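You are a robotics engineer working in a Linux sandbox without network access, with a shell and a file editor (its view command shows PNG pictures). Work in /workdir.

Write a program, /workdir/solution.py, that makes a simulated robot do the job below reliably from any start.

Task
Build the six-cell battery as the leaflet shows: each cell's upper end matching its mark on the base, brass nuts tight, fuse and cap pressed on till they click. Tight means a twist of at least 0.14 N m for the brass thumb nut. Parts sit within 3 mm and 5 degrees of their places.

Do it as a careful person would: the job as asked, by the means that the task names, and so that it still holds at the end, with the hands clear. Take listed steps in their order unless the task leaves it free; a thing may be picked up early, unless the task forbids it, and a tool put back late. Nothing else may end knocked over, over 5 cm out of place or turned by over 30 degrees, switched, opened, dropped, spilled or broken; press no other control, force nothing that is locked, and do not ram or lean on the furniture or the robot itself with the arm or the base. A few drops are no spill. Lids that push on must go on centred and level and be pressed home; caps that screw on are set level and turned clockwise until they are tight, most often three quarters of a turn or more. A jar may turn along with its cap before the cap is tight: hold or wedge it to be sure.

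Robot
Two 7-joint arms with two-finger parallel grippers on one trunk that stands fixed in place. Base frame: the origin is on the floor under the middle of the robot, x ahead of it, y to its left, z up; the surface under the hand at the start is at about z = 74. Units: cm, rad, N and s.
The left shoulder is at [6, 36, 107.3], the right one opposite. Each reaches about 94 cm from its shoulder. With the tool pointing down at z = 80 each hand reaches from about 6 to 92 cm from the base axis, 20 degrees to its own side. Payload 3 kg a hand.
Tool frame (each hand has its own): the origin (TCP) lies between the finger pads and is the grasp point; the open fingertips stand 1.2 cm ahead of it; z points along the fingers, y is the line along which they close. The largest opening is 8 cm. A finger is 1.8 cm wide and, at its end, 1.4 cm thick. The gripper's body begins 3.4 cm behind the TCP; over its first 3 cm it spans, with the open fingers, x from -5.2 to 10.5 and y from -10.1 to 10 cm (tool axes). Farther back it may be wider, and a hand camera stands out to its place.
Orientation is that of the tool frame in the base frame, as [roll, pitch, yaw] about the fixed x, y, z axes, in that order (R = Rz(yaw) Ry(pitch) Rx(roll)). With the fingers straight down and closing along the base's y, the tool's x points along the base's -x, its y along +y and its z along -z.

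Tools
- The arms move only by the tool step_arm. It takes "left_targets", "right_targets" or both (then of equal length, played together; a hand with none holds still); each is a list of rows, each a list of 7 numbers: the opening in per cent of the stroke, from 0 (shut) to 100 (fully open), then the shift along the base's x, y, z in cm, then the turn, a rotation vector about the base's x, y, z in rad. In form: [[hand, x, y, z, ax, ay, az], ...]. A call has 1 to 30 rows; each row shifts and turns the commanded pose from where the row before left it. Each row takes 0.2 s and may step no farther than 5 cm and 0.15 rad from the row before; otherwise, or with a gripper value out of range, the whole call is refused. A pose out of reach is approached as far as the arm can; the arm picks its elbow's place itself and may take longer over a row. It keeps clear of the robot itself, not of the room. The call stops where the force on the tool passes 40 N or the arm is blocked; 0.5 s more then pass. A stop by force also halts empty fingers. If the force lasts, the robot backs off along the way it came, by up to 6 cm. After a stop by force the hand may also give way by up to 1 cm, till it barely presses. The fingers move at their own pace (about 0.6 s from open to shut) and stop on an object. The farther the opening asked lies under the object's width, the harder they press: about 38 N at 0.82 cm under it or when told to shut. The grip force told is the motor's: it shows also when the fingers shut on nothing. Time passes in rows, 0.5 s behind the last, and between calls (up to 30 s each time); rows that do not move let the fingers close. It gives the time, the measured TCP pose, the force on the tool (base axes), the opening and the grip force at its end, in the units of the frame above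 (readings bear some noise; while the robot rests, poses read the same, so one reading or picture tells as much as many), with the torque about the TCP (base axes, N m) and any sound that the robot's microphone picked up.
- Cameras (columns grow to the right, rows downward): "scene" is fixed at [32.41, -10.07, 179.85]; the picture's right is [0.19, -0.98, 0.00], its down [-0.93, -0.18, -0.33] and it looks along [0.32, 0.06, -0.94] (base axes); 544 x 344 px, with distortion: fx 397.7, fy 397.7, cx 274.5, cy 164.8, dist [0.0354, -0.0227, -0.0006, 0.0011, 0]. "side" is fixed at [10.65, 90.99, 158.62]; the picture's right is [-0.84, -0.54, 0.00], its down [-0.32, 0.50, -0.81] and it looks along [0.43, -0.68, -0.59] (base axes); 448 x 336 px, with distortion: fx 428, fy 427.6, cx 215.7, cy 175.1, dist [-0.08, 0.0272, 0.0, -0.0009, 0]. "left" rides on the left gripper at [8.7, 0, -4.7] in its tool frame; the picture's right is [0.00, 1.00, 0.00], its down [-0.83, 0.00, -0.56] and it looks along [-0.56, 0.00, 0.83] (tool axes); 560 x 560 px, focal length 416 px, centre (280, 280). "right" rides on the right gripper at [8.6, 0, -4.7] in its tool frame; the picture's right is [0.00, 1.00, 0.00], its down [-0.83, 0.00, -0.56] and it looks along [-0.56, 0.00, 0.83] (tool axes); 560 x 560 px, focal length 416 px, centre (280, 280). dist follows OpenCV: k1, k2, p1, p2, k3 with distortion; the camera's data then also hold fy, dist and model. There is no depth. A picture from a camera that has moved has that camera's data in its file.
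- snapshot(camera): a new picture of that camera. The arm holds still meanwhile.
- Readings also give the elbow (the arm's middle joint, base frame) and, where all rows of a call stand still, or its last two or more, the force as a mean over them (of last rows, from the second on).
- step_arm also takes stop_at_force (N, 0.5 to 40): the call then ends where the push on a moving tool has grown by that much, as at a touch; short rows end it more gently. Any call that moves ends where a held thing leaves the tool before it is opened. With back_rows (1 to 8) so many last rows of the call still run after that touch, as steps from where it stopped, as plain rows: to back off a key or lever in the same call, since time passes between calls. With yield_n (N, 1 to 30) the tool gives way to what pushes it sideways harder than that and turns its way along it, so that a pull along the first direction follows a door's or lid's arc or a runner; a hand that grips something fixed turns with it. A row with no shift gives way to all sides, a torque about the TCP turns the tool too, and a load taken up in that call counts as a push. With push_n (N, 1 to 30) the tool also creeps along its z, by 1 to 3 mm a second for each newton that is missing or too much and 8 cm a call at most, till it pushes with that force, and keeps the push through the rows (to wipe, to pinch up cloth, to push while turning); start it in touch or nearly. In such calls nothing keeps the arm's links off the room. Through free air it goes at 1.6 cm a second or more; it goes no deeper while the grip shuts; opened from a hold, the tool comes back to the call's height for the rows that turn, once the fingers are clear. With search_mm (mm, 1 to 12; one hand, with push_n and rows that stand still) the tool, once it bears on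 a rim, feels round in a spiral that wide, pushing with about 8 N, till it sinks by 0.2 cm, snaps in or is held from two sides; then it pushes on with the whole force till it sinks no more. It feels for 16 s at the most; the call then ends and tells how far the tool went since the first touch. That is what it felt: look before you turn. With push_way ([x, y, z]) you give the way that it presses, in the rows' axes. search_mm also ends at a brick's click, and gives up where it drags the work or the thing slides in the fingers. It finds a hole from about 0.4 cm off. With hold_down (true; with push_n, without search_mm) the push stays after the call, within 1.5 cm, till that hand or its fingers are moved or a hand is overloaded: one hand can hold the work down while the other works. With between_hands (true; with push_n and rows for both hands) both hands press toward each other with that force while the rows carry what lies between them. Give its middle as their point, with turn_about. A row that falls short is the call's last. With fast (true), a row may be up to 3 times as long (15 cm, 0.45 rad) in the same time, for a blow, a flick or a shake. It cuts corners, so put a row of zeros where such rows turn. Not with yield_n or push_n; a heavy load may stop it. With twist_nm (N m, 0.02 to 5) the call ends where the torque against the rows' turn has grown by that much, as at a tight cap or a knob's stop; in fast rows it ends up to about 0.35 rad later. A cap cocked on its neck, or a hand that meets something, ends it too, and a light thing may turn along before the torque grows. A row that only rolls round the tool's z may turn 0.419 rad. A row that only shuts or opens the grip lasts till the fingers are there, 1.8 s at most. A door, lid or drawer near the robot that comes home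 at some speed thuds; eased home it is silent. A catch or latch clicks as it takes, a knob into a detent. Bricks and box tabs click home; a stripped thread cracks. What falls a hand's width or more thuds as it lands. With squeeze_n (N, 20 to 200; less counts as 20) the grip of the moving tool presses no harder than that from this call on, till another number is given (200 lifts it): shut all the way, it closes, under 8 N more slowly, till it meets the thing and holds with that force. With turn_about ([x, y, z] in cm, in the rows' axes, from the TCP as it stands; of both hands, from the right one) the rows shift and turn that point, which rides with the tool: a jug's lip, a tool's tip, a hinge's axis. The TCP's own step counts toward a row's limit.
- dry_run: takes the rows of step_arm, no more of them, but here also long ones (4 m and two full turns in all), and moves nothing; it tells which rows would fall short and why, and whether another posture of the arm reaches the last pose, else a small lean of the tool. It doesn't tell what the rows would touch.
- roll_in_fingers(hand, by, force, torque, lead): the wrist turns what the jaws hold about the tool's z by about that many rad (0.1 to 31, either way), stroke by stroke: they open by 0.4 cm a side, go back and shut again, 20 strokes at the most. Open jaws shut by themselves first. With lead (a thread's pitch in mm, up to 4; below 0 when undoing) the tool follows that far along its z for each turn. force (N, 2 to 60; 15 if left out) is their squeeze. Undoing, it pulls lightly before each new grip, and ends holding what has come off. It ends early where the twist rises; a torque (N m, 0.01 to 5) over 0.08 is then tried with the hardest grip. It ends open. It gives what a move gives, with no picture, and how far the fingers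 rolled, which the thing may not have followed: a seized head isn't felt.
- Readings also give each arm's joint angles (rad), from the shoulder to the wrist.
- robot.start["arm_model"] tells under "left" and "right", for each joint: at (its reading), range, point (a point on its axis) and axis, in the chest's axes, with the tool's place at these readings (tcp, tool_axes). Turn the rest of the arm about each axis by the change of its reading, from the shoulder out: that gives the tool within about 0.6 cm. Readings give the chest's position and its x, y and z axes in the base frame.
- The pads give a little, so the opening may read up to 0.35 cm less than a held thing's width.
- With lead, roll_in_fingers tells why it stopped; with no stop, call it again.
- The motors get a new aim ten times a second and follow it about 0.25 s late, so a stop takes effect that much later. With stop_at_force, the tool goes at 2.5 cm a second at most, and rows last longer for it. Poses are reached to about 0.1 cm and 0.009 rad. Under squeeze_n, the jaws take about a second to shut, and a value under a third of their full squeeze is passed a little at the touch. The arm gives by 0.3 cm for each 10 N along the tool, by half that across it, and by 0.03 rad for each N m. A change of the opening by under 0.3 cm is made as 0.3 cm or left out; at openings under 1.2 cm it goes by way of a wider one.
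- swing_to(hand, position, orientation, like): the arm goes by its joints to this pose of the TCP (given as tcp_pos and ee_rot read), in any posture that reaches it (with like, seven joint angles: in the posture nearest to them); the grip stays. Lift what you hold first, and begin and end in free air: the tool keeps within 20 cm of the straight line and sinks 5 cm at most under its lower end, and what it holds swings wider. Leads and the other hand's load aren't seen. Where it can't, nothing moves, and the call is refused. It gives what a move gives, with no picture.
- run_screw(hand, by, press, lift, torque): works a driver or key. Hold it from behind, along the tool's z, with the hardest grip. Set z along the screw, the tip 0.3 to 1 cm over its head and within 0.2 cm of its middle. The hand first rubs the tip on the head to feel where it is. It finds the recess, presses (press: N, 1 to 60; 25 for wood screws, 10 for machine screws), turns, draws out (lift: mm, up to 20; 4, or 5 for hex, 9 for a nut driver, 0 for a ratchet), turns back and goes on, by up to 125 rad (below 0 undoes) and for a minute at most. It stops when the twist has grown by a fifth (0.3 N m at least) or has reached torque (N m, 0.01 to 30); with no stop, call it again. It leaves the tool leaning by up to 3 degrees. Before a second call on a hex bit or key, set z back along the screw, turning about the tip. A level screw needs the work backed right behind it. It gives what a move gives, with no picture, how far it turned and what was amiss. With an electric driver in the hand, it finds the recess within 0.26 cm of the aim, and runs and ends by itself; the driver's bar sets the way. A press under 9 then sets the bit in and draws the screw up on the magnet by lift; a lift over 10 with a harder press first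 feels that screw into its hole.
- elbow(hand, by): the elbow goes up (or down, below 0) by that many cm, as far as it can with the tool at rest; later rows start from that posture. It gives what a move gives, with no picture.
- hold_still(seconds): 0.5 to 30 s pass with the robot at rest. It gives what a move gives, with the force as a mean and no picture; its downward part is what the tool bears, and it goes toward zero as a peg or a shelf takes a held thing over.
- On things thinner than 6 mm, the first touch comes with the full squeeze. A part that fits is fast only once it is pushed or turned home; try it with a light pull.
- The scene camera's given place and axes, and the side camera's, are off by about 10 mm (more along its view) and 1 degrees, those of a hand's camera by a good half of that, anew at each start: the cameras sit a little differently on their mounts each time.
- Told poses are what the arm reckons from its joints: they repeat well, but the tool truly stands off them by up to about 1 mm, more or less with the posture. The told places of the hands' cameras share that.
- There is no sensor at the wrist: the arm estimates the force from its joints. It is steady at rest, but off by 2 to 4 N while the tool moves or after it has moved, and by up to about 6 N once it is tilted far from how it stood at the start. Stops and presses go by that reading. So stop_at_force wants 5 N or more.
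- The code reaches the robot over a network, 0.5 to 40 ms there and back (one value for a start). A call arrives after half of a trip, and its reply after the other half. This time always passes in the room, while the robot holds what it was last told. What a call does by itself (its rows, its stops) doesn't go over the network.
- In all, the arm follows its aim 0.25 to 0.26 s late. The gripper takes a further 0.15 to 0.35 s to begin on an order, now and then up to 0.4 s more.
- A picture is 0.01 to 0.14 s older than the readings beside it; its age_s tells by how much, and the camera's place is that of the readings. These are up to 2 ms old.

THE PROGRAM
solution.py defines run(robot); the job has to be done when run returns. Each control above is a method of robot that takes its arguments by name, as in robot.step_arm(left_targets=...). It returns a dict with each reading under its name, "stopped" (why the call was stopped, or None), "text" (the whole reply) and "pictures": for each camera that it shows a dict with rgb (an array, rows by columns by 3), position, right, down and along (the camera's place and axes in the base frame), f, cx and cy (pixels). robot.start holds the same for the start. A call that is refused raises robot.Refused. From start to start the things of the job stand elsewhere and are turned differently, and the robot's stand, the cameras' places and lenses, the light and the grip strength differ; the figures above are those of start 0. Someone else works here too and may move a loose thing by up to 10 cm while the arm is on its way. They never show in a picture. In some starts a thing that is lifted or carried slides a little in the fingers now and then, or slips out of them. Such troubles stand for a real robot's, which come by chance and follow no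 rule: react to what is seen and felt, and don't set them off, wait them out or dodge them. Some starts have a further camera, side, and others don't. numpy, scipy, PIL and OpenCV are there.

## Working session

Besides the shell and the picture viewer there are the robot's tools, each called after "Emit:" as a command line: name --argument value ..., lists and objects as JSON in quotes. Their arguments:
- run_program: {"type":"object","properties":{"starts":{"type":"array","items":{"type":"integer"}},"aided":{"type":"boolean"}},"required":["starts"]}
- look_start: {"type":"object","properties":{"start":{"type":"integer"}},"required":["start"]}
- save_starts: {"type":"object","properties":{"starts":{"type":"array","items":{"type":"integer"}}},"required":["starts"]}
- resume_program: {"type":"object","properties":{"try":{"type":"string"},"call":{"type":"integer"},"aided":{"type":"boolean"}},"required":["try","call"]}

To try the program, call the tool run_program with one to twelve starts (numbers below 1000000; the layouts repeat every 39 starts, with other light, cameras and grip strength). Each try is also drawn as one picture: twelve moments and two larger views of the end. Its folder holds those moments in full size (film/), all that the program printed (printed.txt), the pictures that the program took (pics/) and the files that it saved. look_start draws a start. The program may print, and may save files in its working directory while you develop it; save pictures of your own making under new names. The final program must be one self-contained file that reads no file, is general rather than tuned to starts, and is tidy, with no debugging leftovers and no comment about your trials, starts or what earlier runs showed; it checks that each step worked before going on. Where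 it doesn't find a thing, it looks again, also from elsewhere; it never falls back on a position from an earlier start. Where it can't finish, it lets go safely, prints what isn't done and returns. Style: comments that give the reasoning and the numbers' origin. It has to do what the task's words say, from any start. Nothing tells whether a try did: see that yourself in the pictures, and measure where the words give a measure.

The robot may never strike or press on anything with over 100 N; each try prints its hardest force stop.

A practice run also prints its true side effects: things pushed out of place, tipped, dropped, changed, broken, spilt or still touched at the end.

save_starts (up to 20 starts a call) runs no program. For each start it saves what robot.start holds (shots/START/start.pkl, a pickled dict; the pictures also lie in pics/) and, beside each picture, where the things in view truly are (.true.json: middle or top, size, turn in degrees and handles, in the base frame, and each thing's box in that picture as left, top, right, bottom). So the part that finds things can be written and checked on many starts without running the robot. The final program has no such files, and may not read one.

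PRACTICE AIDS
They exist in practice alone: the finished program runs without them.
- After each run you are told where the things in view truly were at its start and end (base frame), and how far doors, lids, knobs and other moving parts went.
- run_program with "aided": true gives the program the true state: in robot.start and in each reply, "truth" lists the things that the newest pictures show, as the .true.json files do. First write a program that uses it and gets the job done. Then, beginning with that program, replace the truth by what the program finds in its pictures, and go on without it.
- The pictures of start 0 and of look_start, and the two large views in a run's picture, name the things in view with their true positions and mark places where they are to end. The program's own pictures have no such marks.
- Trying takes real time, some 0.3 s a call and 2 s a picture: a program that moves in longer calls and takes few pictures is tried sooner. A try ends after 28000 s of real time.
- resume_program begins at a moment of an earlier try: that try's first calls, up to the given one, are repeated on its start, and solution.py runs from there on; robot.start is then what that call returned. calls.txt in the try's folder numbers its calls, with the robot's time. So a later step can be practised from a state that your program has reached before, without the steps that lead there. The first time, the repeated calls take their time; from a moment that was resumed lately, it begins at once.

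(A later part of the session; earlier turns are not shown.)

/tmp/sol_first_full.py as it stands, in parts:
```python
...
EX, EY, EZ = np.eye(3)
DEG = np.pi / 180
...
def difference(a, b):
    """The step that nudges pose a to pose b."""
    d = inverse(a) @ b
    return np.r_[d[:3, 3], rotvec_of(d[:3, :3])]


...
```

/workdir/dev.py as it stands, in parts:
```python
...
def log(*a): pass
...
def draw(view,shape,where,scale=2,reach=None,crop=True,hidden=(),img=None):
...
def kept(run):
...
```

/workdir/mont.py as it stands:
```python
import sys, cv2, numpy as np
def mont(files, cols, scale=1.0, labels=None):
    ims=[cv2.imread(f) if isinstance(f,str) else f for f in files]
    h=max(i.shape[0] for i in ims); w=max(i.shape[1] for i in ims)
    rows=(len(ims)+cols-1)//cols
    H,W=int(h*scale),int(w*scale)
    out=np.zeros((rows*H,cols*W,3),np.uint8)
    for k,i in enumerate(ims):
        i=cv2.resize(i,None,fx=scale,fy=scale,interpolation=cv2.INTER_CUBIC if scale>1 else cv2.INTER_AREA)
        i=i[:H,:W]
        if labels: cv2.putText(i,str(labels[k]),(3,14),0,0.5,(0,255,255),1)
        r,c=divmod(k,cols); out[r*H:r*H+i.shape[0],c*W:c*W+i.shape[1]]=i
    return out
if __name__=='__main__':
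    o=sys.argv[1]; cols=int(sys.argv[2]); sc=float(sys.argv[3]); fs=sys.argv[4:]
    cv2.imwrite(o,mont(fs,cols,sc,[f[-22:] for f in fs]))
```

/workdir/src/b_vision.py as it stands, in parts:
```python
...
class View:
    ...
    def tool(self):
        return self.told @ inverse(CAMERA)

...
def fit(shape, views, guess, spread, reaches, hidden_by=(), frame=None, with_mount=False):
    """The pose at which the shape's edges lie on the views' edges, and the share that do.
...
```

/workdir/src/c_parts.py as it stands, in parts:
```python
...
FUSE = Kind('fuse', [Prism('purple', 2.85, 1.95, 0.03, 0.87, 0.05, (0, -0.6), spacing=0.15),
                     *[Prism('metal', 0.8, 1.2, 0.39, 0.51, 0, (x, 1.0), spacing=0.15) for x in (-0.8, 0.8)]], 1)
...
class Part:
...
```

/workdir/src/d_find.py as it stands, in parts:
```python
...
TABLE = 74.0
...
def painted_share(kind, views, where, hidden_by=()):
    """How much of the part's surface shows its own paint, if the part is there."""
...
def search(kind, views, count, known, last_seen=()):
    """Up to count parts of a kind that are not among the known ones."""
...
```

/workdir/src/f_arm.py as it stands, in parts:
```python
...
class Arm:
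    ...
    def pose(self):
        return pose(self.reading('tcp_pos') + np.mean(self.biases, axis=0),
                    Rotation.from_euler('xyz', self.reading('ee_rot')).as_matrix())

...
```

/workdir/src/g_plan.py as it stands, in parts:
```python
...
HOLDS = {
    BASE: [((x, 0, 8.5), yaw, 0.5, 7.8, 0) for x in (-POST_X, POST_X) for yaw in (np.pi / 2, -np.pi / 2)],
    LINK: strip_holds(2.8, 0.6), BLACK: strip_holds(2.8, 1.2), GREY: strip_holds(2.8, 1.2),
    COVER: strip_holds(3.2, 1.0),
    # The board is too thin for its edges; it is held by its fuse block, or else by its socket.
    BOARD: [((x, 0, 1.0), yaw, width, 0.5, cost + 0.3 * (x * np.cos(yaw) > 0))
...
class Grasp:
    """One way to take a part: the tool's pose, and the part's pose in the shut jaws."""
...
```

```bash
cd /workdir && for s in 59 60; do echo == $s; ./ls_ 035_start$s 150 | awk '/PICK.*fuse/{p=1} p' | grep -vE "STATE|TRUTH|DRY" | head -62; done
```

```text
== 59
 561.0 PICK 1.1 right fuse
 566.0 INSPECT fuse 0.65 [ 54.623 -26.028  74.001] 0 [-0.004  0.034 -0.029 -0.014 -0.006 -0.001]
 566.3 PICK 1.03 right fuse
 567.2 TAKE right fuse 0.69 cost 0.8 lean 23 True [-0.042  0.1    0.001  0.     0.    -0.003]
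 568.1 GRIP 2.81 2.85
 569.1 HELD fuse 0.59 0 [-0.016  0.243 -0.135 -0.109 -0.01  -0.001]
 569.2 PUT right fuse (0, 0) (3.141592653589793, 10.5)
 573.1 LOCATE 2 0.62 0.53 [68.482  5.004 74.142] [-0.173 -0.057  0.082 -0.004  0.012  0.007]
 574.9 HELD fuse 0.7 0 [-0.017  0.321 -0.027  0.026  0.004 -0.   ]
 578.1 HELD fuse 0.64 0 [-0.015  0.034 -0.003  0.002  0.001  0.001]
 579.4 LOCATE 3 0.65 0.55 [68.529  4.958 74.104] [ 0.043  0.05  -0.038  0.003 -0.005 -0.002]
 586.0 AT [ 3.519 -0.003 12.152  2.919 -0.007 12.146]
 593.6 HELD fuse 0.67 0 [ 0.002  0.055 -0.024 -0.019 -0.     0.   ]
 593.7 IN 10.95 False
 598.9 LOCATE 2 0.55 0.44 [68.63   4.834 74.031] [ 0.117  0.11  -0.072  0.005 -0.01  -0.004]
 599.4 SEEN fuse 0.0 False
 599.4 TROUBLE the fuse did not stay in its place
 610.4 SWING REFUSED
 620.6 SWING REFUSED
 623.0 SURVEYED
 646.8 FOUND base[68.4  4.8 74.6]t0s0.49 cap[62.1  7.2 74.8]t0s0.83 fuse[80.   0.6 74.4]t1s0.59
 649.2 PICK 2.97 left fuse
 651.7 INSPECT fuse 0.77 [80.601  0.67  74.05 ] 1 [ 0.008 -0.03   0.07  -0.012  0.017 -0.006]
 651.8 PICK 3.04 left fuse
 652.6 TAKE left fuse 0.84 cost 0.6 lean 15 True [ 0.006 -0.035  0.     0.    -0.    -0.003]
 653.4 GRIP 2.81 2.85
 654.2 HELD fuse 0.55 0 [ 0.01  -0.081 -0.017  0.015 -0.002 -0.001]
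 654.2 PUT left fuse (0, 0) None
 655.9 STAGE 1.07
 658.3 HELD fuse 0.53 0 [ 0.014  0.079 -0.214  0.036 -0.006 -0.005]
 658.9 DOWN fuse [54.023 -1.083 74.   ] 5
 659.7 PICK 0.99 right fuse
 664.1 INSPECT fuse 0.58 [54.169 -1.277 74.015] 0 [ 0.13  -0.205  0.015 -0.002  0.004  0.014]
 664.4 PICK 0.99 right fuse
 665.3 TAKE right fuse 0.63 cost 0.8 lean 23 True [-0.006  0.006  0.     0.     0.    -0.004]
 666.0 GRIP 2.81 2.85
 666.9 HELD fuse 0.54 0 [ 0.002  0.183 -0.102 -0.112 -0.007  0.   ]
 666.9 PUT right fuse (0, 0) (3.141592653589793, 10.5)
 670.7 LOCATE 2 0.6 0.49 [68.385  5.038 74.173] [-0.186 -0.063  0.173 -0.011  0.016  0.006]
 672.4 HELD fuse 0.66 0 [-0.04   0.483 -0.038  0.029  0.001  0.001]
 675.0 HELD fuse 0.64 0 [-0.006  0.059 -0.005  0.003  0.     0.   ]
 675.4 LOCATE 3 0.63 0.5 [68.461  5.009 74.15 ] [ 0.025  0.078 -0.022  0.006 -0.003 -0.002]
 679.6 AT [ 3.521 -0.005 12.19   2.921 -0.007 12.181]
 686.2 HELD fuse 0.62 0 [ 0.003  0.095 -0.028 -0.018  0.    -0.   ]
 686.2 IN 10.93 False
 691.4 LOCATE 2 0.51 0.38 [68.595  4.834 74.083] [ 0.165  0.148 -0.064  0.011 -0.013 -0.002]
 691.6 SEEN fuse 0.0 False
 691.6 TROUBLE the fuse did not stay in its place
 710.4 SURVEYED
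 723.6 FOUND base[68.4  4.8 74.6]t0s0.50 cap[62.1  7.2 74.8]t0s0.85
 723.6 TROUBLE the fuse was not found
 744.4 SURVEYED
 754.6 FOUND base[68.5  4.8 74.6]t0s0.54 cap[62.1  7.2 74.8]t1s0.83 fuse[73.1  2.2 74.4]t0s0.69
 754.7 TROUBLE there is no way to take the fuse
 775.1 SURVEYED
 784.6 FOUND base[68.5  4.8 74.6]t0s0.41 cap[62.1  7.2 74.7]t1s0.81 fuse[73.1  2.2 74.4]t3s0.79
 784.7 TROUBLE there is no way to take the fuse
 793.8 SWING REFUSED
 802.7 SWING REFUSED
 804.5 SURVEYED
 820.0 FOUND base[68.5  4.8 74.6]t0s0.50 cap[62.1  7.2 74.9]t1s0.81 fuse[73.1  2.2 74.5]t0s0.66
 820.1 TROUBLE there is no way to take the fuse
== 60
 640.8 PICK 1.1 left fuse
 642.8 INSPECT fuse 0.66 [44.346 -9.074 73.978] 0 [ 0.04   0.021 -0.114 -0.004 -0.035 -0.008]
 643.0 PICK 0.93 left fuse
 644.1 TAKE left fuse 0.73 cost 0.8 lean 23 True [ 0.017 -0.015  0.    -0.    -0.     0.002]
 644.9 GRIP 2.81 2.85
 645.8 HELD fuse 0.55 0 [-0.028  0.089  0.036  0.018 -0.004  0.002]
 646.0 PUT left fuse (0, 0) (3.141592653589793, 10.5)
 650.1 LOCATE 2 0.58 0.53 [63.784  1.851 74.205] [-0.01  -0.115  0.14  -0.002  0.007  0.004]
 652.2 HELD fuse 0.47 0 [-0.004  0.22  -0.038  0.04  -0.005  0.002]
 655.2 HELD fuse 0.65 4 [ 0.026  0.566 -0.322 -0.167 -0.002  0.001]
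 655.6 LOCATE 3 0.62 0.56 [63.892  1.864 74.088] [ 0.09   0.063 -0.116  0.001 -0.009 -0.005]
 661.2 AT [ 3.499 -0.002 12.139  2.899 -0.002 12.14 ]
 667.0 HELD fuse 0.67 0 [ 0.015 -0.262  0.014 -0.006  0.001  0.   ]
 667.0 IN 11.26 False
 669.7 PUT left fuse (0, 0) (3.141592653589793, 10.5)
 673.4 LOCATE 2 0.73 0.7 [63.713  1.788 74.227] [-0.121 -0.153  0.139 -0.014  0.015  0.004]
 676.0 HELD fuse 0.71 0 [ 0.003  0.168 -0.007 -0.001 -0.002 -0.001]
 679.1 HELD fuse 0.72 0 [-0.032  0.149 -0.01  -0.001 -0.    -0.   ]
 679.5 LOCATE 3 0.71 0.64 [63.784  1.834 74.162] [ 0.042  0.075 -0.063  0.005 -0.004 -0.002]
 683.0 AT [ 3.489 -0.033 12.159  2.889 -0.029 12.154]
 689.0 HELD fuse 0.73 0 [-0.003  0.118 -0.007 -0.001 -0.001  0.   ]
 689.0 IN 11.22 False
 692.2 PUT left fuse (0, 0.08) (3.141592653589793, 10.5)
 695.6 LOCATE 2 0.71 0.64 [63.657  1.79  74.279] [-0.092 -0.1    0.115 -0.007  0.009  0.001]
 697.9 HELD fuse 0.74 0 [-0.016  0.184 -0.011 -0.     0.001  0.001]
 701.2 HELD fuse 0.71 0 [-0.004  0.178 -0.015  0.     0.002  0.   ]
 701.5 LOCATE 3 0.72 0.65 [63.796  1.836 74.159] [ 0.103  0.109 -0.116  0.007 -0.01  -0.002]
 709.4 AT [ 3.488  0.078 12.191  2.888  0.079 12.185]
 715.4 HELD fuse 0.67 0 [-0.005  0.163 -0.01   0.     0.     0.002]
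 715.5 IN 11.22 False
 718.1 PUT left fuse (0, -0.08) (3.141592653589793, 10.5)
 722.2 LOCATE 2 0.64 0.58 [63.707  1.815 74.249] [-0.069 -0.062  0.089 -0.003  0.004  0.003]
 725.3 HELD fuse 0.72 0 [-0.007  0.21  -0.013  0.001  0.     0.   ]
 728.3 HELD fuse 0.71 0 [ 0.001  0.189 -0.015  0.001  0.002  0.001]
 728.8 LOCATE 3 0.64 0.56 [63.784  1.81  74.203] [ 0.071  0.032 -0.045  0.002 -0.006 -0.002]
 728.8 AT [ 3.478 -0.077 12.263  2.878 -0.079 12.261]
 736.0 HELD fuse 0.62 0 [ 0.006  0.017 -0.004  0.001 -0.001  0.   ]
 736.0 IN 11.2 False
 739.2 PUT left fuse (0.08, 0) (3.141592653589793, 10.5)
 742.7 LOCATE 2 0.69 0.63 [63.72   1.841 74.235] [-0.071 -0.004  0.032 -0.004  0.008  0.003]
 744.9 HELD fuse 0.7 0 [-0.012  0.198 -0.01   0.     0.001  0.   ]
 748.5 HELD fuse 0.72 0 [-0.009  0.196 -0.016  0.     0.002  0.   ]
 748.8 LOCATE 3 0.7 0.55 [63.756  1.751 74.292] [ 0.074 -0.063  0.057 -0.004 -0.007 -0.002]
 757.8 AT [ 3.601  0.052 12.163  3.001  0.052 12.152]
 764.8 HELD fuse 0.68 0 [-0.008  0.17  -0.013  0.001  0.003  0.001]
 764.8 IN 11.12 False
 767.8 PUT left fuse (-0.08, 0) (3.141592653589793, 10.5)
 771.5 LOCATE 2 0.69 0.63 [63.737  1.804 74.24 ] [-0.042  0.039 -0.052  0.005  0.003  0.001]
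 773.0 HELD fuse 0.7 0 [-0.012  0.212 -0.012  0.001 -0.001 -0.001]
 776.8 HELD fuse 0.71 0 [-0.007  0.191 -0.014  0.     0.001 -0.001]
 777.2 LOCATE 3 0.73 0.66 [63.816  1.828 74.147] [ 0.06   0.059 -0.091  0.003 -0.004 -0.001]
 779.6 AT [ 3.405 -0.01  12.179  2.805 -0.007 12.176]
 786.3 HELD fuse 0.74 0 [ 0.01   0.205 -0.014  0.002  0.002  0.001]
 786.3 IN 11.25 False
 788.8 PUT left fuse (0, 0.16) (3.141592653589793, 10.5)
 791.8 LOCATE 2 0.68 0.64 [63.682  1.717 74.366] [-0.068 -0.164  0.217 -0.009  0.005  0.002]
 793.8 HELD fuse 0.74 0 [ 0.01   0.205 -0.012  0.001 -0.    -0.001]
 796.5 HELD fuse 0.69 0 [-0.036  0.21  -0.012  0.001  0.    -0.001]
 796.9 LOCATE 3 0.72 0.61 [63.798  1.87  74.155] [ 0.033  0.195 -0.206  0.014 -0.003 -0.001]
 796.9 AT [ 3.501  0.172 12.363  2.901  0.171 12.36 ]
 802.9 HELD fuse 0.68 0 [ 0.01   0.209 -0.013  0.002  0.001 -0.   ]
 802.9 IN 11.25 False
```

```bash
cd /workdir && ./lg 035_start59 | awk '$1>565 && $1<600' | cut -c1-250; python3 - <<'EOF'
from dev import *
import re
def pics_between(run,t0,t1):
    L=open(sorted(glob.glob(f'runs/{run}*'))[0]+'/log.txt').read().splitlines()
    return [int(l.split()[2]) for l in L if len(l.split())>2 and l.split()[1]=='picture' and t0<float(l.split()[0])<t1]
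V=kept('035_start59'); ks=pics_between('035_start59',567,600); print(ks)
ims=[cv2.resize(V[k].rgb[200:520,120:440,::-1],None,fx=1.4,fy=1.4,interpolation=cv2.INTER_CUBIC) for k in ks]
cv2.imwrite('tmp/m.png',mont(ims,3,1.0,ks))
EOF
```

```text
 565.1     picture 201 right
 566.0 INSPECT fuse 0.65 [ 54.623 -26.028  74.001] 0 [-0.004  0.034 -0.029 -0.014 -0.006 -0.001]
 566.0 STATE 644 13
 566.3 PICK 1.03 right fuse
 566.6     +'right': 2} t=645.5 R[55.25, -27.75, 78.28] F[-3.0, 0.1, 0.3] w4.07 J[0.0, 0.5, 0.1, 2.3, 0.6, 0.6, -2.4] | 
 566.8     +'right': 1, 'stop_at_force': 8} t=646.2 R[55.27, -27.72, 78.3] F[-1.8, -0.1, 0.0] w4.07 J[0.0, 0.5, 0.1, 2.3, 0.6, 0.6, -2.4] | 
 567.2     picture 202 right
 567.2 TAKE right fuse 0.69 cost 0.8 lean 23 True [-0.042  0.1    0.001  0.     0.    -0.003]
 567.7     +'right': 4, 'stop_at_force': 7} t=647.9 R[54.75, -26.57, 75.52] F[-2.0, -0.5, 0.8] w4.07 J[0.0, 0.5, 0.1, 2.2, 0.6, 0.6, -2.4] | 
 568.1     +'right': 1, 'squeeze_n': 200} t=649.0 R[54.74, -26.56, 75.52] F[-1.9, -0.2, 0.6] w2.81 J[0.0, 0.5, 0.1, 2.2, 0.6, 0.6, -2.4] | 
 568.1 GRIP 2.81 2.85
 568.6     +'right': 3} t=650.1 R[54.74, -26.51, 79.02] F[-0.5, -1.2, -0.2] w2.81 J[0.0, 0.4, 0.1, 2.3, 0.6, 0.6, -2.4] | 
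 569.0     picture 203 right
 569.1 HELD fuse 0.59 0 [-0.016  0.243 -0.135 -0.109 -0.01  -0.001]
 569.1 STATE 652 13
 569.2 PUT right fuse (0, 0) (3.141592653589793, 10.5)
 571.2     +'right': 21} t=655.0 R[64.31, -3.87, 89.58] F[-2.7, -4.8, -3.0] w2.81 J[1.6, 1.1, -1.0, 2.2, 0.5, -0.3, -2.4] | 
 571.7     picture 204 right
 572.3     +'right': 3} t=656.3 R[65.32, 8.11, 89.49] F[-1.9, -5.0, -1.3] w2.81 J[1.7, 1.4, -1.1, 1.8, 0.7, 0.1, -2.3] | 
 572.8     picture 205 right
 573.1 LOCATE 2 0.62 0.53 [68.482  5.004 74.142] [-0.173 -0.057  0.082 -0.004  0.012  0.007]
 574.2     +'right': 2} t=657.6 R[67.01, 1.9, 88.83] F[-1.6, -5.1, -2.6] w2.81 J[1.6, 1.2, -1.0, 1.9, 0.6, -0.1, -2.4] | 
 574.8     picture 206 right
 574.9 HELD fuse 0.7 0 [-0.017  0.321 -0.027  0.026  0.004 -0.   ]
 576.2     +'right': 1} t=658.4 R[67.01, 1.9, 88.64] F[-2.2, -4.8, -1.4] w2.81 J[1.6, 1.3, -1.1, 1.9, 0.6, -0.1, -2.4] | 
 577.5     +'right': 1, 'stop_at_force': 8} t=659.1 R[67.0, 1.99, 88.07] F[-0.6, -5.9, -1.1] w2.81 J[1.6, 1.3, -1.0, 1.9, 0.6, -0.1, -2.4] | 
 578.0     picture 207 right
 578.1 HELD fuse 0.64 0 [-0.015  0.034 -0.003  0.002  0.001  0.001]
 579.4 LOCATE 3 0.65 0.55 [68.529  4.958 74.104] [ 0.043  0.05  -0.038  0.003 -0.005 -0.002]
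 581.6     +'right': 2} t=660.5 R[66.97, 1.88, 88.0] F[-2.5, -6.1, -3.0] w2.81 J[1.6, 1.3, -1.1, 1.9, 0.6, -0.1, -2.4] | 
 583.1     +'right': 2} t=661.5 R[66.93, 1.83, 88.0] F[-2.7, -5.7, -3.5] w2.81 J[1.6, 1.3, -1.0, 1.9, 0.6, -0.1, -2.4] | 
 584.3     +'right': 2} t=662.4 R[67.04, 1.85, 88.17] F[-0.5, -7.4, -3.5] w2.81 J[1.6, 1.3, -1.1, 1.9, 0.6, -0.1, -2.4] | 
 586.0     +'right': 2} t=663.3 R[67.0, 1.81, 88.04] F[-1.3, -6.5, -2.7] w2.81 J[1.6, 1.3, -1.0, 1.9, 0.6, -0.1, -2.4] | 
 586.0 AT [ 3.519 -0.003 12.152  2.919 -0.007 12.146]
 593.0     +'right': 11, 'stop_at_force': 14} t=666.0 R[67.0, 1.85, 86.84] F[-2.0, -5.4, 0.1] w2.81 J[1.6, 1.3, -1.0, 1.9, 0.6, -0.2, -2.3] | stopped in row 11 (right hand): the force on the tool changed by as much as was asked; the commanded pose no
 593.5     picture 208 right
 593.6 HELD fuse 0.67 0 [ 0.002  0.055 -0.024 -0.019 -0.     0.   ]
 593.7 IN 10.95 False
 595.4     +'right': 1} t=667.0 R[67.0, 1.85, 86.83] F[-2.1, -5.4, -0.8] w4.1 J[1.6, 1.3, -1.0, 1.9, 0.6, -0.2, -2.3] | heard: thud
 595.7     +'right': 3} t=668.1 R[67.04, 1.77, 89.83] F[-0.6, -6.4, -3.5] w4.1 J[1.6, 1.2, -1.1, 2.0, 0.6, -0.1, -2.4] | 
 595.7 STATE 670 13
 596.4     +elbow {'hand': 'right', 'by': 30} t=671.0 R[67.03, 1.81, 89.84] F[-2.3, -6.1, -3.6] w4.1 J[1.4, 0.9, -1.0, 1.8, -1.5, 0.2, -0.6] | 
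 597.1     +'right': 8} t=673.1 R[68.54, 7.61, 94.08] F[-2.4, -2.5, 1.9] w8.0 J[0.5, 0.8, 0.2, 1.1, -0.1, 1.2, -2.4] | 
 597.7     picture 209 right
 598.1     +'right': 3} t=674.2 R[67.71, -4.37, 94.11] F[-1.7, -0.9, 0.0] w8.0 J[0.3, 0.6, 0.2, 1.6, -0.1, 1.0, -2.5] | 
 598.5     picture 210 right
 598.9 LOCATE 2 0.55 0.44 [68.63   4.834 74.031] [ 0.117  0.11  -0.072  0.005 -0.01  -0.004]
 599.4 SEEN fuse 0.0 False
 599.4 TROUBLE the fuse did not stay in its place
 599.9 TRUTH base[68.5, 4.9, 79.4]y-94t0 link strip[68.4, 4.9, 75.3]y86t0 black cell holder[68.5, 4.9, 76.2]y-94t0 grey cell holder[68.5, 4.9, 82.2]y-94t0 contact board[68.5, 4.9, 83.8]y-94t0 cover[68.5, 4.9, 83.5]y-94t0 cell[69.0, 10.9, 79.1]y-141t0
 599.9 STATE 676 13
[202, 203, 204, 205, 206, 207, 208, 209, 210]
```

View /workdir/tmp/m.png

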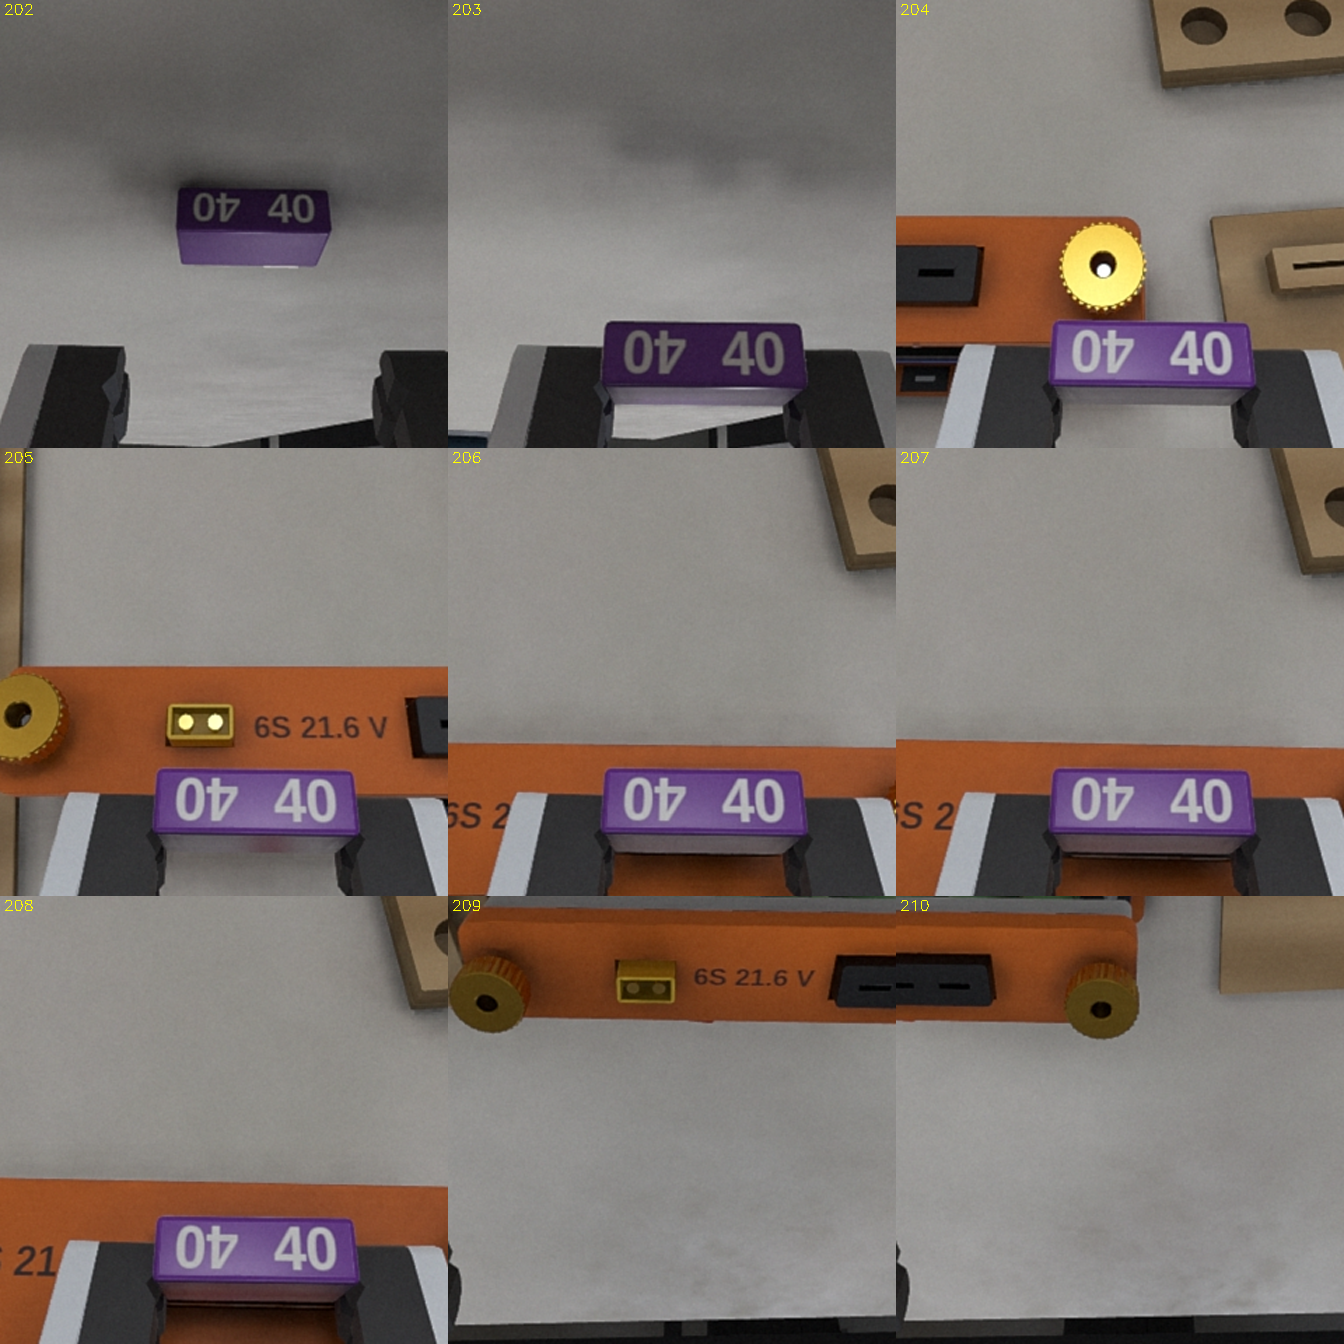

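```bash
cd /workdir && cat >> dev.py <<'EOF'
def loglines(run): return open(sorted(glob.glob(f'/workdir/runs/{run}*'))[0]+'/log.txt').read().splitlines()
def pics_between(run,t0,t1):
    return [int(l.split()[2]) for l in loglines(run) if len(l.split())>2 and l.split()[1]=='picture' and t0<float(l.split()[0])<t1]
def pics_before(run,pattern):
    import re
    out=[];last=None
    for l in loglines(run):
        w=l.split()
        if len(w)>2 and w[1]=='picture': last=int(w[2])
        elif re.search(pattern,l): out.append((last,l))
    return out
EOF
python3 - <<'EOF'
from dev import *
held=Grasp(Part(FUSE,pose(TABLE*EZ)),HOLDS[FUSE][0],23*DEG,np.zeros(2)).held
ims=[];lab=[]
for s in (55,56,58,59,60,62):
    run=f'035_start{s}'; V=kept(run)
    P=pics_before(run,'HELD fuse')
    for k,l in P[:2]:
        v=V[k]; g=v.tool@held
        w,sh=fit(FUSE.shape,[v],g,[0.2,0.002,0.2,0.001,0.001,0.02],(0.3,0.15,0.07,0.04))
        w2,sh2=fit(FUSE.shape,[v],g,[0.2,0.3,0.2,0.001,0.001,0.02],(0.3,0.15,0.07,0.04))
        print(s,k,difference(g,w),round(sh,2),round(painted_share(FUSE,[v],w),2),difference(g,w2)[:3],round(sh2,2))
        ims.append(draw(v,FUSE.shape,w,2.5)); lab.append(f'{s} {k}')
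cv2.imwrite('tmp/m.png',mont(ims,4,0.9,lab))
EOF
```

```text
55 241 [ 0.016  0.     0.002  0.    -0.     0.002] 0.34 0.71 [ 0.     0.159 -0.029] 0.52
55 244 [-0.006  0.     0.051  0.     0.    -0.   ] 0.5 0.72 [0.    0.329 0.006] 0.67
56 269 [-0.    -0.    -0.022  0.     0.    -0.003] 0.18 0.56 [ 0.    -0.006 -0.021] 0.18
56 270 [ 0.023 -0.    -0.128  0.     0.    -0.001] 0.15 0.7 [ 0.022 -0.055 -0.115] 0.14
58 198 [ 0.008  0.    -0.012  0.     0.    -0.006] 0.48 0.78 [-0.007  0.052 -0.026] 0.5
58 201 [ 0.006  0.    -0.017  0.    -0.    -0.003] 0.67 0.83 [ 0.041  0.109 -0.045] 0.66
59 203 [-0.067 -0.     0.039 -0.    -0.     0.013] 0.48 0.83 [-0.028  0.223 -0.015] 0.55
59 206 [-0.044  0.     0.013  0.    -0.     0.001] 0.39 0.75 [-0.     0.38  -0.062] 0.65
60 219 [-0.024 -0.    -0.008  0.     0.    -0.001] 0.76 0.8 [-0.019 -0.059  0.008] 0.73
60 222 [-0.011  0.    -0.013  0.    -0.     0.006] 0.41 0.71 [-0.045  0.372 -0.13 ] 0.59
62 208 [ 0.053  0.     0.078 -0.     0.    -0.009] 0.32 0.81 [0.042 0.078 0.061] 0.33
62 209 [ 0.053  0.     0.081  0.     0.    -0.008] 0.3 0.79 [0.043 0.056 0.067] 0.25
```

View /workdir/tmp/m.png

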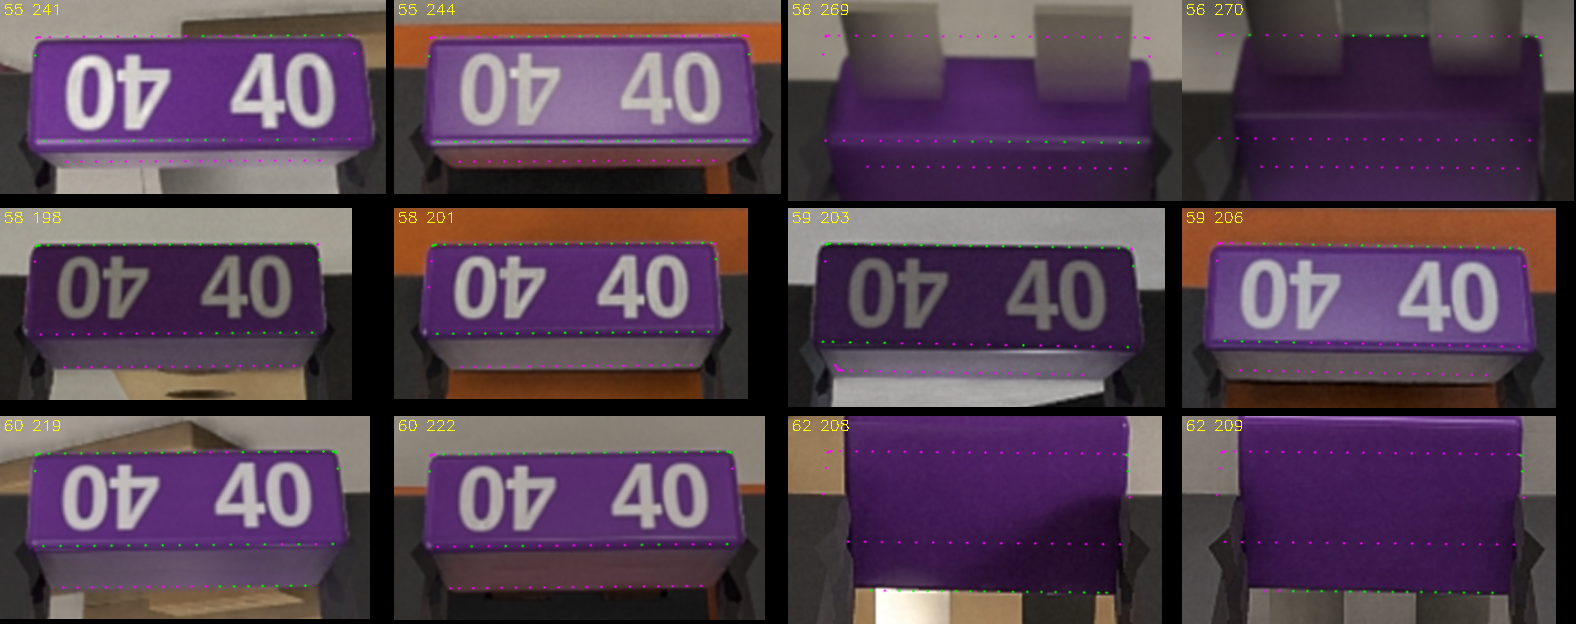

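```bash
cd /workdir && for s in 55 62; do echo == $s; ./ls_ 035_start$s 120 | awk '/PICK.*fuse/{p=1} p' | grep -E "PICK|PUT| IN |SEEN|PRESSED|HELD cap|TAKE| AT " | sed -E 's/\(3.14[0-9]*/(pi/' | tail -52; done; ./lg 035_start55 | awk '/PICK.*cap/{p=1} p' | grep -E "stop_at_force': 28" | cut -c1-200
```

```text
== 55
 803.7 PICK 0.12 left cap
 804.5 TAKE left cap 0.57 cost 0.0 lean 0 True [ 0.081 -0.115  0.    -0.     0.     0.   ]
 806.1 HELD cap 0.88 0 [ 0.027  0.146 -0.064  0.005  0.005 -0.003]
 806.2 PUT left cap (0, 0) (0.0, 10.1)
 811.8 HELD cap 0.93 0 [-0.015  0.064 -0.038 -0.006  0.003 -0.001]
 813.4 HELD cap 0.97 0 [-0.062  0.043 -0.03  -0.009  0.001 -0.   ]
 816.8 AT [-4.276 -0.013 11.274 -3.676 -0.014 11.271]
 826.7 HELD cap 0.87 0 [-0.05   0.06  -0.013 -0.059 -0.005  0.003]
 826.7 IN 10.84 False
 828.9 PUT left cap (0, 0) (0.0, 10.1)
 832.4 HELD cap 0.97 0 [-0.011  0.016  0.    -0.06  -0.003  0.001]
 833.7 HELD cap 0.97 0 [-0.044  0.016 -0.006 -0.06  -0.003  0.001]
 835.2 AT [-4.276  0.022 11.254 -3.676  0.024 11.253]
 844.8 HELD cap 0.95 0 [ 0.021 -0.007  0.008 -0.063 -0.003  0.   ]
 844.8 IN 10.65 False
 847.0 PUT left cap (0, 0.08) (0.0, 10.1)
 851.2 HELD cap 0.97 0 [-0.036 -0.004  0.002 -0.064 -0.003  0.001]
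 852.5 HELD cap 0.94 0 [-0.013  0.021 -0.008 -0.063 -0.003  0.001]
 854.5 AT [-4.292  0.075 11.274 -3.692  0.074 11.273]
 863.2 HELD cap 0.83 0 [-0.015 -0.085  0.044 -0.071 -0.003  0.001]
 863.2 IN 10.91 False
 865.2 PUT left cap (0, -0.08) (0.0, 10.1)
 869.2 HELD cap 0.94 0 [-0.006  0.046 -0.136 -0.07  -0.001 -0.   ]
 870.6 HELD cap 0.94 0 [-0.005  0.135 -0.133 -0.069 -0.    -0.   ]
 873.1 AT [-4.28  -0.072 11.263 -3.68  -0.069 11.259]
 883.6 HELD cap 0.95 0 [-0.006  0.078 -0.05  -0.156  0.     0.001]
 883.6 IN 10.86 False
 885.3 PUT left cap (0.08, 0) (0.0, 10.1)
 889.6 HELD cap 0.99 0 [-0.018 -0.013  0.002 -0.001  0.003 -0.001]
 890.9 HELD cap 0.97 0 [-0.006 -0.03   0.01  -0.002 -0.001  0.001]
 891.9 AT [-4.202  0.002 11.257 -3.602  0.004 11.259]
 902.3 HELD cap 0.97 0 [-0.003 -0.05   0.017 -0.003  0.     0.001]
 902.3 IN 10.91 False
 904.4 PUT left cap (-0.08, 0) (0.0, 10.1)
 908.5 HELD cap 0.94 0 [-0.007 -0.008  0.002 -0.002  0.002  0.002]
 909.7 HELD cap 0.93 0 [-0.004 -0.     0.001 -0.002 -0.     0.   ]
 911.8 AT [-4.366 -0.002 11.188 -3.766 -0.004 11.194]
 921.2 HELD cap 0.94 0 [ 0.012 -0.014  0.004 -0.003  0.001 -0.   ]
 921.2 IN 10.94 False
 923.5 PUT left cap (0, 0.16) (0.0, 10.1)
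 928.4 HELD cap 0.92 0 [-0.01  -0.022  0.005 -0.003 -0.001  0.002]
 929.6 HELD cap 0.94 0 [ 0.005 -0.036  0.011 -0.003 -0.001  0.001]
 933.1 AT [-4.229  0.114 11.219 -3.629  0.111 11.218]
 943.0 HELD cap 0.93 0 [-0.004 -0.053  0.019 -0.008 -0.001  0.001]
 943.0 IN 10.93 False
 945.0 PUT left cap (0, -0.16) (0.0, 10.1)
 948.7 HELD cap 0.95 0 [-0.008 -0.023  0.004 -0.006 -0.     0.001]
 950.0 HELD cap 0.95 0 [-0.     0.004 -0.001 -0.004 -0.001  0.001]
 952.3 AT [-4.334 -0.166 11.235 -3.734 -0.166 11.241]
 960.8 HELD cap 0.95 0 [-0.017 -0.039  0.012 -0.004  0.002 -0.001]
 960.8 IN 10.19 True
 968.3 SEEN cap 0.88 [-4.267  0.085  9.864 -3.667  0.088  9.863]
== 62
 591.4 PICK 2.1 right fuse
 592.2 TAKE right fuse 0.56 cost 0.1 lean 3 True [-0.013 -0.054  0.02   0.     0.001  0.003]
 594.2 PUT right fuse (0, 0) None
 604.6 PICK 0.97 left fuse
 613.3 PICK 1.0 left fuse
 615.1 TAKE left fuse 0.7 cost 0.8 lean 24 True [-0.007  0.094 -0.002 -0.    -0.     0.002]
 619.6 PUT left fuse (0, 0) (0.0, 10.5)
 634.4 AT [ 2.902 -0.025 12.127  3.502 -0.026 12.133]
 639.2 IN 11.32 False
 641.8 PUT left fuse (0, 0) (0.0, 10.5)
 657.0 AT [ 2.925 -0.001 12.142  3.525  0.001 12.151]
 662.2 IN 11.35 False
 664.5 PUT left fuse (0, 0.08) (0.0, 10.5)
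 677.4 AT [ 2.881  0.078 12.188  3.481  0.079 12.194]
 683.6 IN 11.63 False
 686.4 PUT left fuse (0, -0.08) (0.0, 10.5)
 700.0 AT [ 2.883 -0.108 12.155  3.483 -0.108 12.165]
 706.4 IN 11.38 False
 709.4 PUT left fuse (0.08, 0) (0.0, 10.5)
 725.4 AT [ 2.982  0.032 12.184  3.582  0.031 12.189]
 731.2 IN 11.42 False
 734.6 PUT left fuse (-0.08, 0) (0.0, 10.5)
 746.6 AT [ 2.825  0.013 12.111  3.425  0.014 12.114]
 752.7 IN 11.32 False
 755.7 PUT left fuse (0, 0.16) (0.0, 10.5)
 769.3 AT [ 2.901  0.134 12.121  3.501  0.133 12.124]
 774.5 IN 11.82 False
 777.4 PUT left fuse (0, -0.16) (0.0, 10.5)
 785.8 AT [ 2.905 -0.193 12.031  3.505 -0.196 12.04 ]
 795.6 IN 10.79 False
 803.3 SEEN fuse 0.7 [ 2.906 -0.07  10.836  3.506 -0.063 10.838]
 810.2 PRESSED 20 0.16 False
 814.5 SEEN fuse 0.71 [ 2.889 -0.012 10.742  3.489 -0.005 10.744]
 821.1 PRESSED 28 -0.13 True
 825.6 SEEN fuse 0.6 [ 2.891 -0.047 10.274  3.491 -0.044 10.279]
 826.3 PICK 0.05 left cap
 829.3 PICK 0.06 left cap
 830.2 TAKE left cap 0.97 cost 0.0 lean 1 True [ 0.039 -0.016  0.001 -0.    -0.    -0.001]
 832.0 HELD cap 0.89 1 [-0.006 -0.128  0.11  -0.03  -0.059  0.009]
 832.1 PUT left cap (0, 0) (0.0, 10.1)
 838.2 HELD cap 0.46 27 [ 0.008 -0.263  0.154 -0.025 -0.006  0.004]
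 839.6 HELD cap 0.69 0 [ 0.082  0.034 -0.032 -0.009 -0.011  0.005]
 842.1 AT [-4.286  0.029 11.242 -3.686  0.032 11.245]
 849.7 HELD cap 0.89 0 [ 0.012  0.028  0.013 -0.006 -0.001  0.001]
 849.8 IN 10.95 False
 851.9 PUT left cap (0, 0) (0.0, 10.1)
 856.0 HELD cap 0.95 0 [-0.001  0.052 -0.025 -0.003 -0.001  0.   ]
 857.2 HELD cap 0.92 0 [-0.006 -0.009 -0.001 -0.006 -0.002  0.001]
 861.2 AT [-4.315  0.028 11.295 -3.715  0.03  11.297]
 869.2 HELD cap 0.9 0 [ 0.004 -0.027  0.042 -0.014  0.006 -0.001]
 869.3 IN 10.24 True
 876.6 SEEN cap 0.64 [-4.331  0.069  9.851 -3.731  0.067  9.849]
 826.1     +'left': 11, 'stop_at_force': 28} t=911.8 L[63.44, 8.16, 86.79] F[0.2, -0.5, 2.6] w2.13 J[0.4, 0.5, 0.0, 1.9, -0.0, 0.7, 0.5] | stopped in row 11 (left hand): the force on the tool changed 
 844.2     +'left': 11, 'stop_at_force': 28} t=923.7 L[63.34, 8.13, 86.56] F[0.1, -2.5, 0.7] w2.11 J[0.4, 0.5, 0.0, 1.9, -0.0, 0.7, 0.5] | stopped in row 11 (left hand): the force on the tool changed 
 862.6     +'left': 11, 'stop_at_force': 28} t=937.2 L[63.53, 8.1, 86.79] F[-1.1, 1.0, 1.6] w2.11 J[0.4, 0.5, 0.0, 1.9, -0.0, 0.7, 0.5] | stopped in row 11 (left hand): the force on the tool changed b
 883.0     +'left': 11, 'stop_at_force': 28} t=951.9 L[63.66, 8.06, 86.79] F[0.1, 0.4, 1.6] w2.13 J[0.4, 0.5, 0.0, 1.9, -0.0, 0.7, 0.5] | stopped in row 11 (left hand): the force on the tool changed b
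 901.8     +'left': 11, 'stop_at_force': 28} t=963.2 L[63.36, 7.92, 86.83] F[0.2, 1.7, 3.2] w2.11 J[0.5, 0.5, -0.0, 2.0, -0.1, 0.5, 0.7] | stopped in row 11 (left hand): the force on the tool changed 
 920.5     +'left': 11, 'stop_at_force': 28} t=975.2 L[63.36, 8.14, 86.84] F[-0.3, 0.4, 2.4] w2.11 J[0.5, 0.5, -0.0, 2.0, -0.1, 0.5, 0.7] | stopped in row 11 (left hand): the force on the tool changed
 942.5     +'left': 11, 'stop_at_force': 28} t=993.3 L[63.46, 7.96, 86.86] F[-0.3, 0.4, 0.9] w2.11 J[0.5, 0.5, -0.0, 2.0, -0.1, 0.5, 0.7] | stopped in row 11 (left hand): the force on the tool changed
 960.1     +'left': 11, 'stop_at_force': 28} t=1006.2 L[63.13, 8.08, 86.13] F[-7.7, 2.6, 19.3] w2.11 J[0.5, 0.5, -0.0, 2.0, -0.2, 0.5, 0.7] | heard: snap
```

```bash
cd /workdir && for s in 55 56 57 58 59 60 61 62; do echo "== $s grip $(grep -m1 -o "STROKE.*" runs/035_start$s/log.txt)"; grep -E " HELD " runs/035_start$s/log.txt | grep -v fuse | python3 -c "
import sys,re,numpy as np
for l in sys.stdin:
    v=np.array(l[l.index('[')+1:l.index(']')].split(),float)
    if np.abs(v[:3]).max()>0.3 or np.abs(v[3:]).max()>0.09: print(l.rstrip()[:110])
" | head -8; done; ./ls_ 035_start56 420 | grep -A1 -E "TROUBLE the link" | cut -c1-200;  ./ls_ 035_start57 420 | grep -B4 -A1 -E "TROUBLE the link" | cut -c1-200; ./ls_ 035_start55 520 | grep -B2 -A4 -m1 -E "TROUBLE the plus" 
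```

```text
== 55 grip STROKE 5.24 True -1.04 25.7
 608.9 HELD nut 0.7 0 [ 0.02   0.312  0.168 -0.004 -0.005  0.   ]
 883.6 HELD cap 0.95 0 [-0.006  0.078 -0.05  -0.156  0.     0.001]
== 56 grip STROKE 5.24 True -1.05 42.5
== 57 grip 
== 58 grip STROKE 5.24 True -1.04 28.4
 321.8 HELD minus cell 0.19 27 [ 0.192  0.397 -0.099  0.03  -0.015  0.   ]
 351.9 HELD plus cell 0.14 27 [ 0.087  0.113 -0.619 -0.058  0.058 -0.   ]
== 59 grip STROKE 5.24 True -1.06 27.8
== 60 grip STROKE 5.24 True -1.04 22.9
== 61 grip 
== 62 grip STROKE 5.24 True -1.04 44.2
 215.8 TROUBLE the link strip is no longer where it was
 216.2 TRUTH base[56.1, -8.0, 79.4]y89t0 link strip[45.7, 38.7, 74.3]y83t0 black cell holder[80.2, 37.2, 76.0]y-90t0 grey cell holder[46.7, 22.7, 74.6]y-19t0 contact board[86.2, 37.2, 76.4]y-90t0 cove
--
 264.2 TROUBLE the link strip slipped out of the fingers
 264.9 TRUTH base[56.1, -8.0, 79.4]y89t0 link strip[45.8, 39.1, 74.3]y89t0 black cell holder[80.2, 37.2, 76.0]y-90t0 grey cell holder[46.7, 22.7, 74.6]y-19t0 contact board[86.2, 37.2, 76.4]y-90t0 cove
 145.4 STATE 79 0
 145.8 PICK 1.02 left link strip
 146.8 TAKE left link strip 0.71 cost 0.1 lean 2 True [0.057 0.084 0.    0.    0.    0.001]
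 147.6 GRIP 2.7 2.8
 148.0 TROUBLE the link strip slipped out of the fingers
 148.4 TRUTH base[61.1, -3.3, 79.4]y-29t0 link strip[63.3, 22.3, 75.7]y-89t0 black cell holder[75.3, 22.5, 76.0]y-89t0 grey cell holder[46.8, 14.2, 74.9]y164t2 contact board[81.7, 9.2, 75.9]y93t5 cove
 321.4 TRUTH base[63.7, 4.0, 79.4]y-85t0 black cell holder[63.7, 4.1, 76.2]y-86t0 grey cell holder[41.7, 25.5, 75.3]y155t8 cell[63.2, 10.0, 79.1]y141t0 cell[63.4, 7.7, 79.1]y-52t180 cell[31.8, -12.4, 77.5]y-147t0 cell[71.3, -13.1, 78.1]y-87t180 cell[63.6, 5.3, 79.1]y-110t0 cell[63.8, 2.9, 79.1]y-53t180
 321.4 STATE 320 6
 321.4 TROUBLE the plus cell was not found
 321.8 TRUTH base[63.7, 4.0, 79.4]y-85t0 link strip[63.6, 4.0, 75.3]y95t0 black cell holder[63.7, 4.1, 76.2]y-86t0 grey cell holder[41.7, 25.5, 75.3]y155t8 contact board[71.6, 29.0, 76.4]y-95t0 cover[40.3, 3.4, 74.5]y-38t0 cell[63.2, 10.0, 79.1]y141t0 cell[63.4, 7.7, 79.1]y-52t180 cell[31.8, -12.4, 77.5]y-147t0 cell[71.3, -13.1, 78.1]y-87t180 cell[63.6, 5.3, 79.1]y-110t0 cell[63.8, 2.9, 79.1]y-53t180 nut[50.0, 5.6, 74.6]y-35t0 nut[44.0, -8.1, 74.6]y90t0 purple fuse[35.6, -20.0, 74.4]y-102t90 red socket cap[42.0, -1
 321.8 STATE 321 6
 330.7 SWING REFUSED
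 341.6 SWING REFUSED
```

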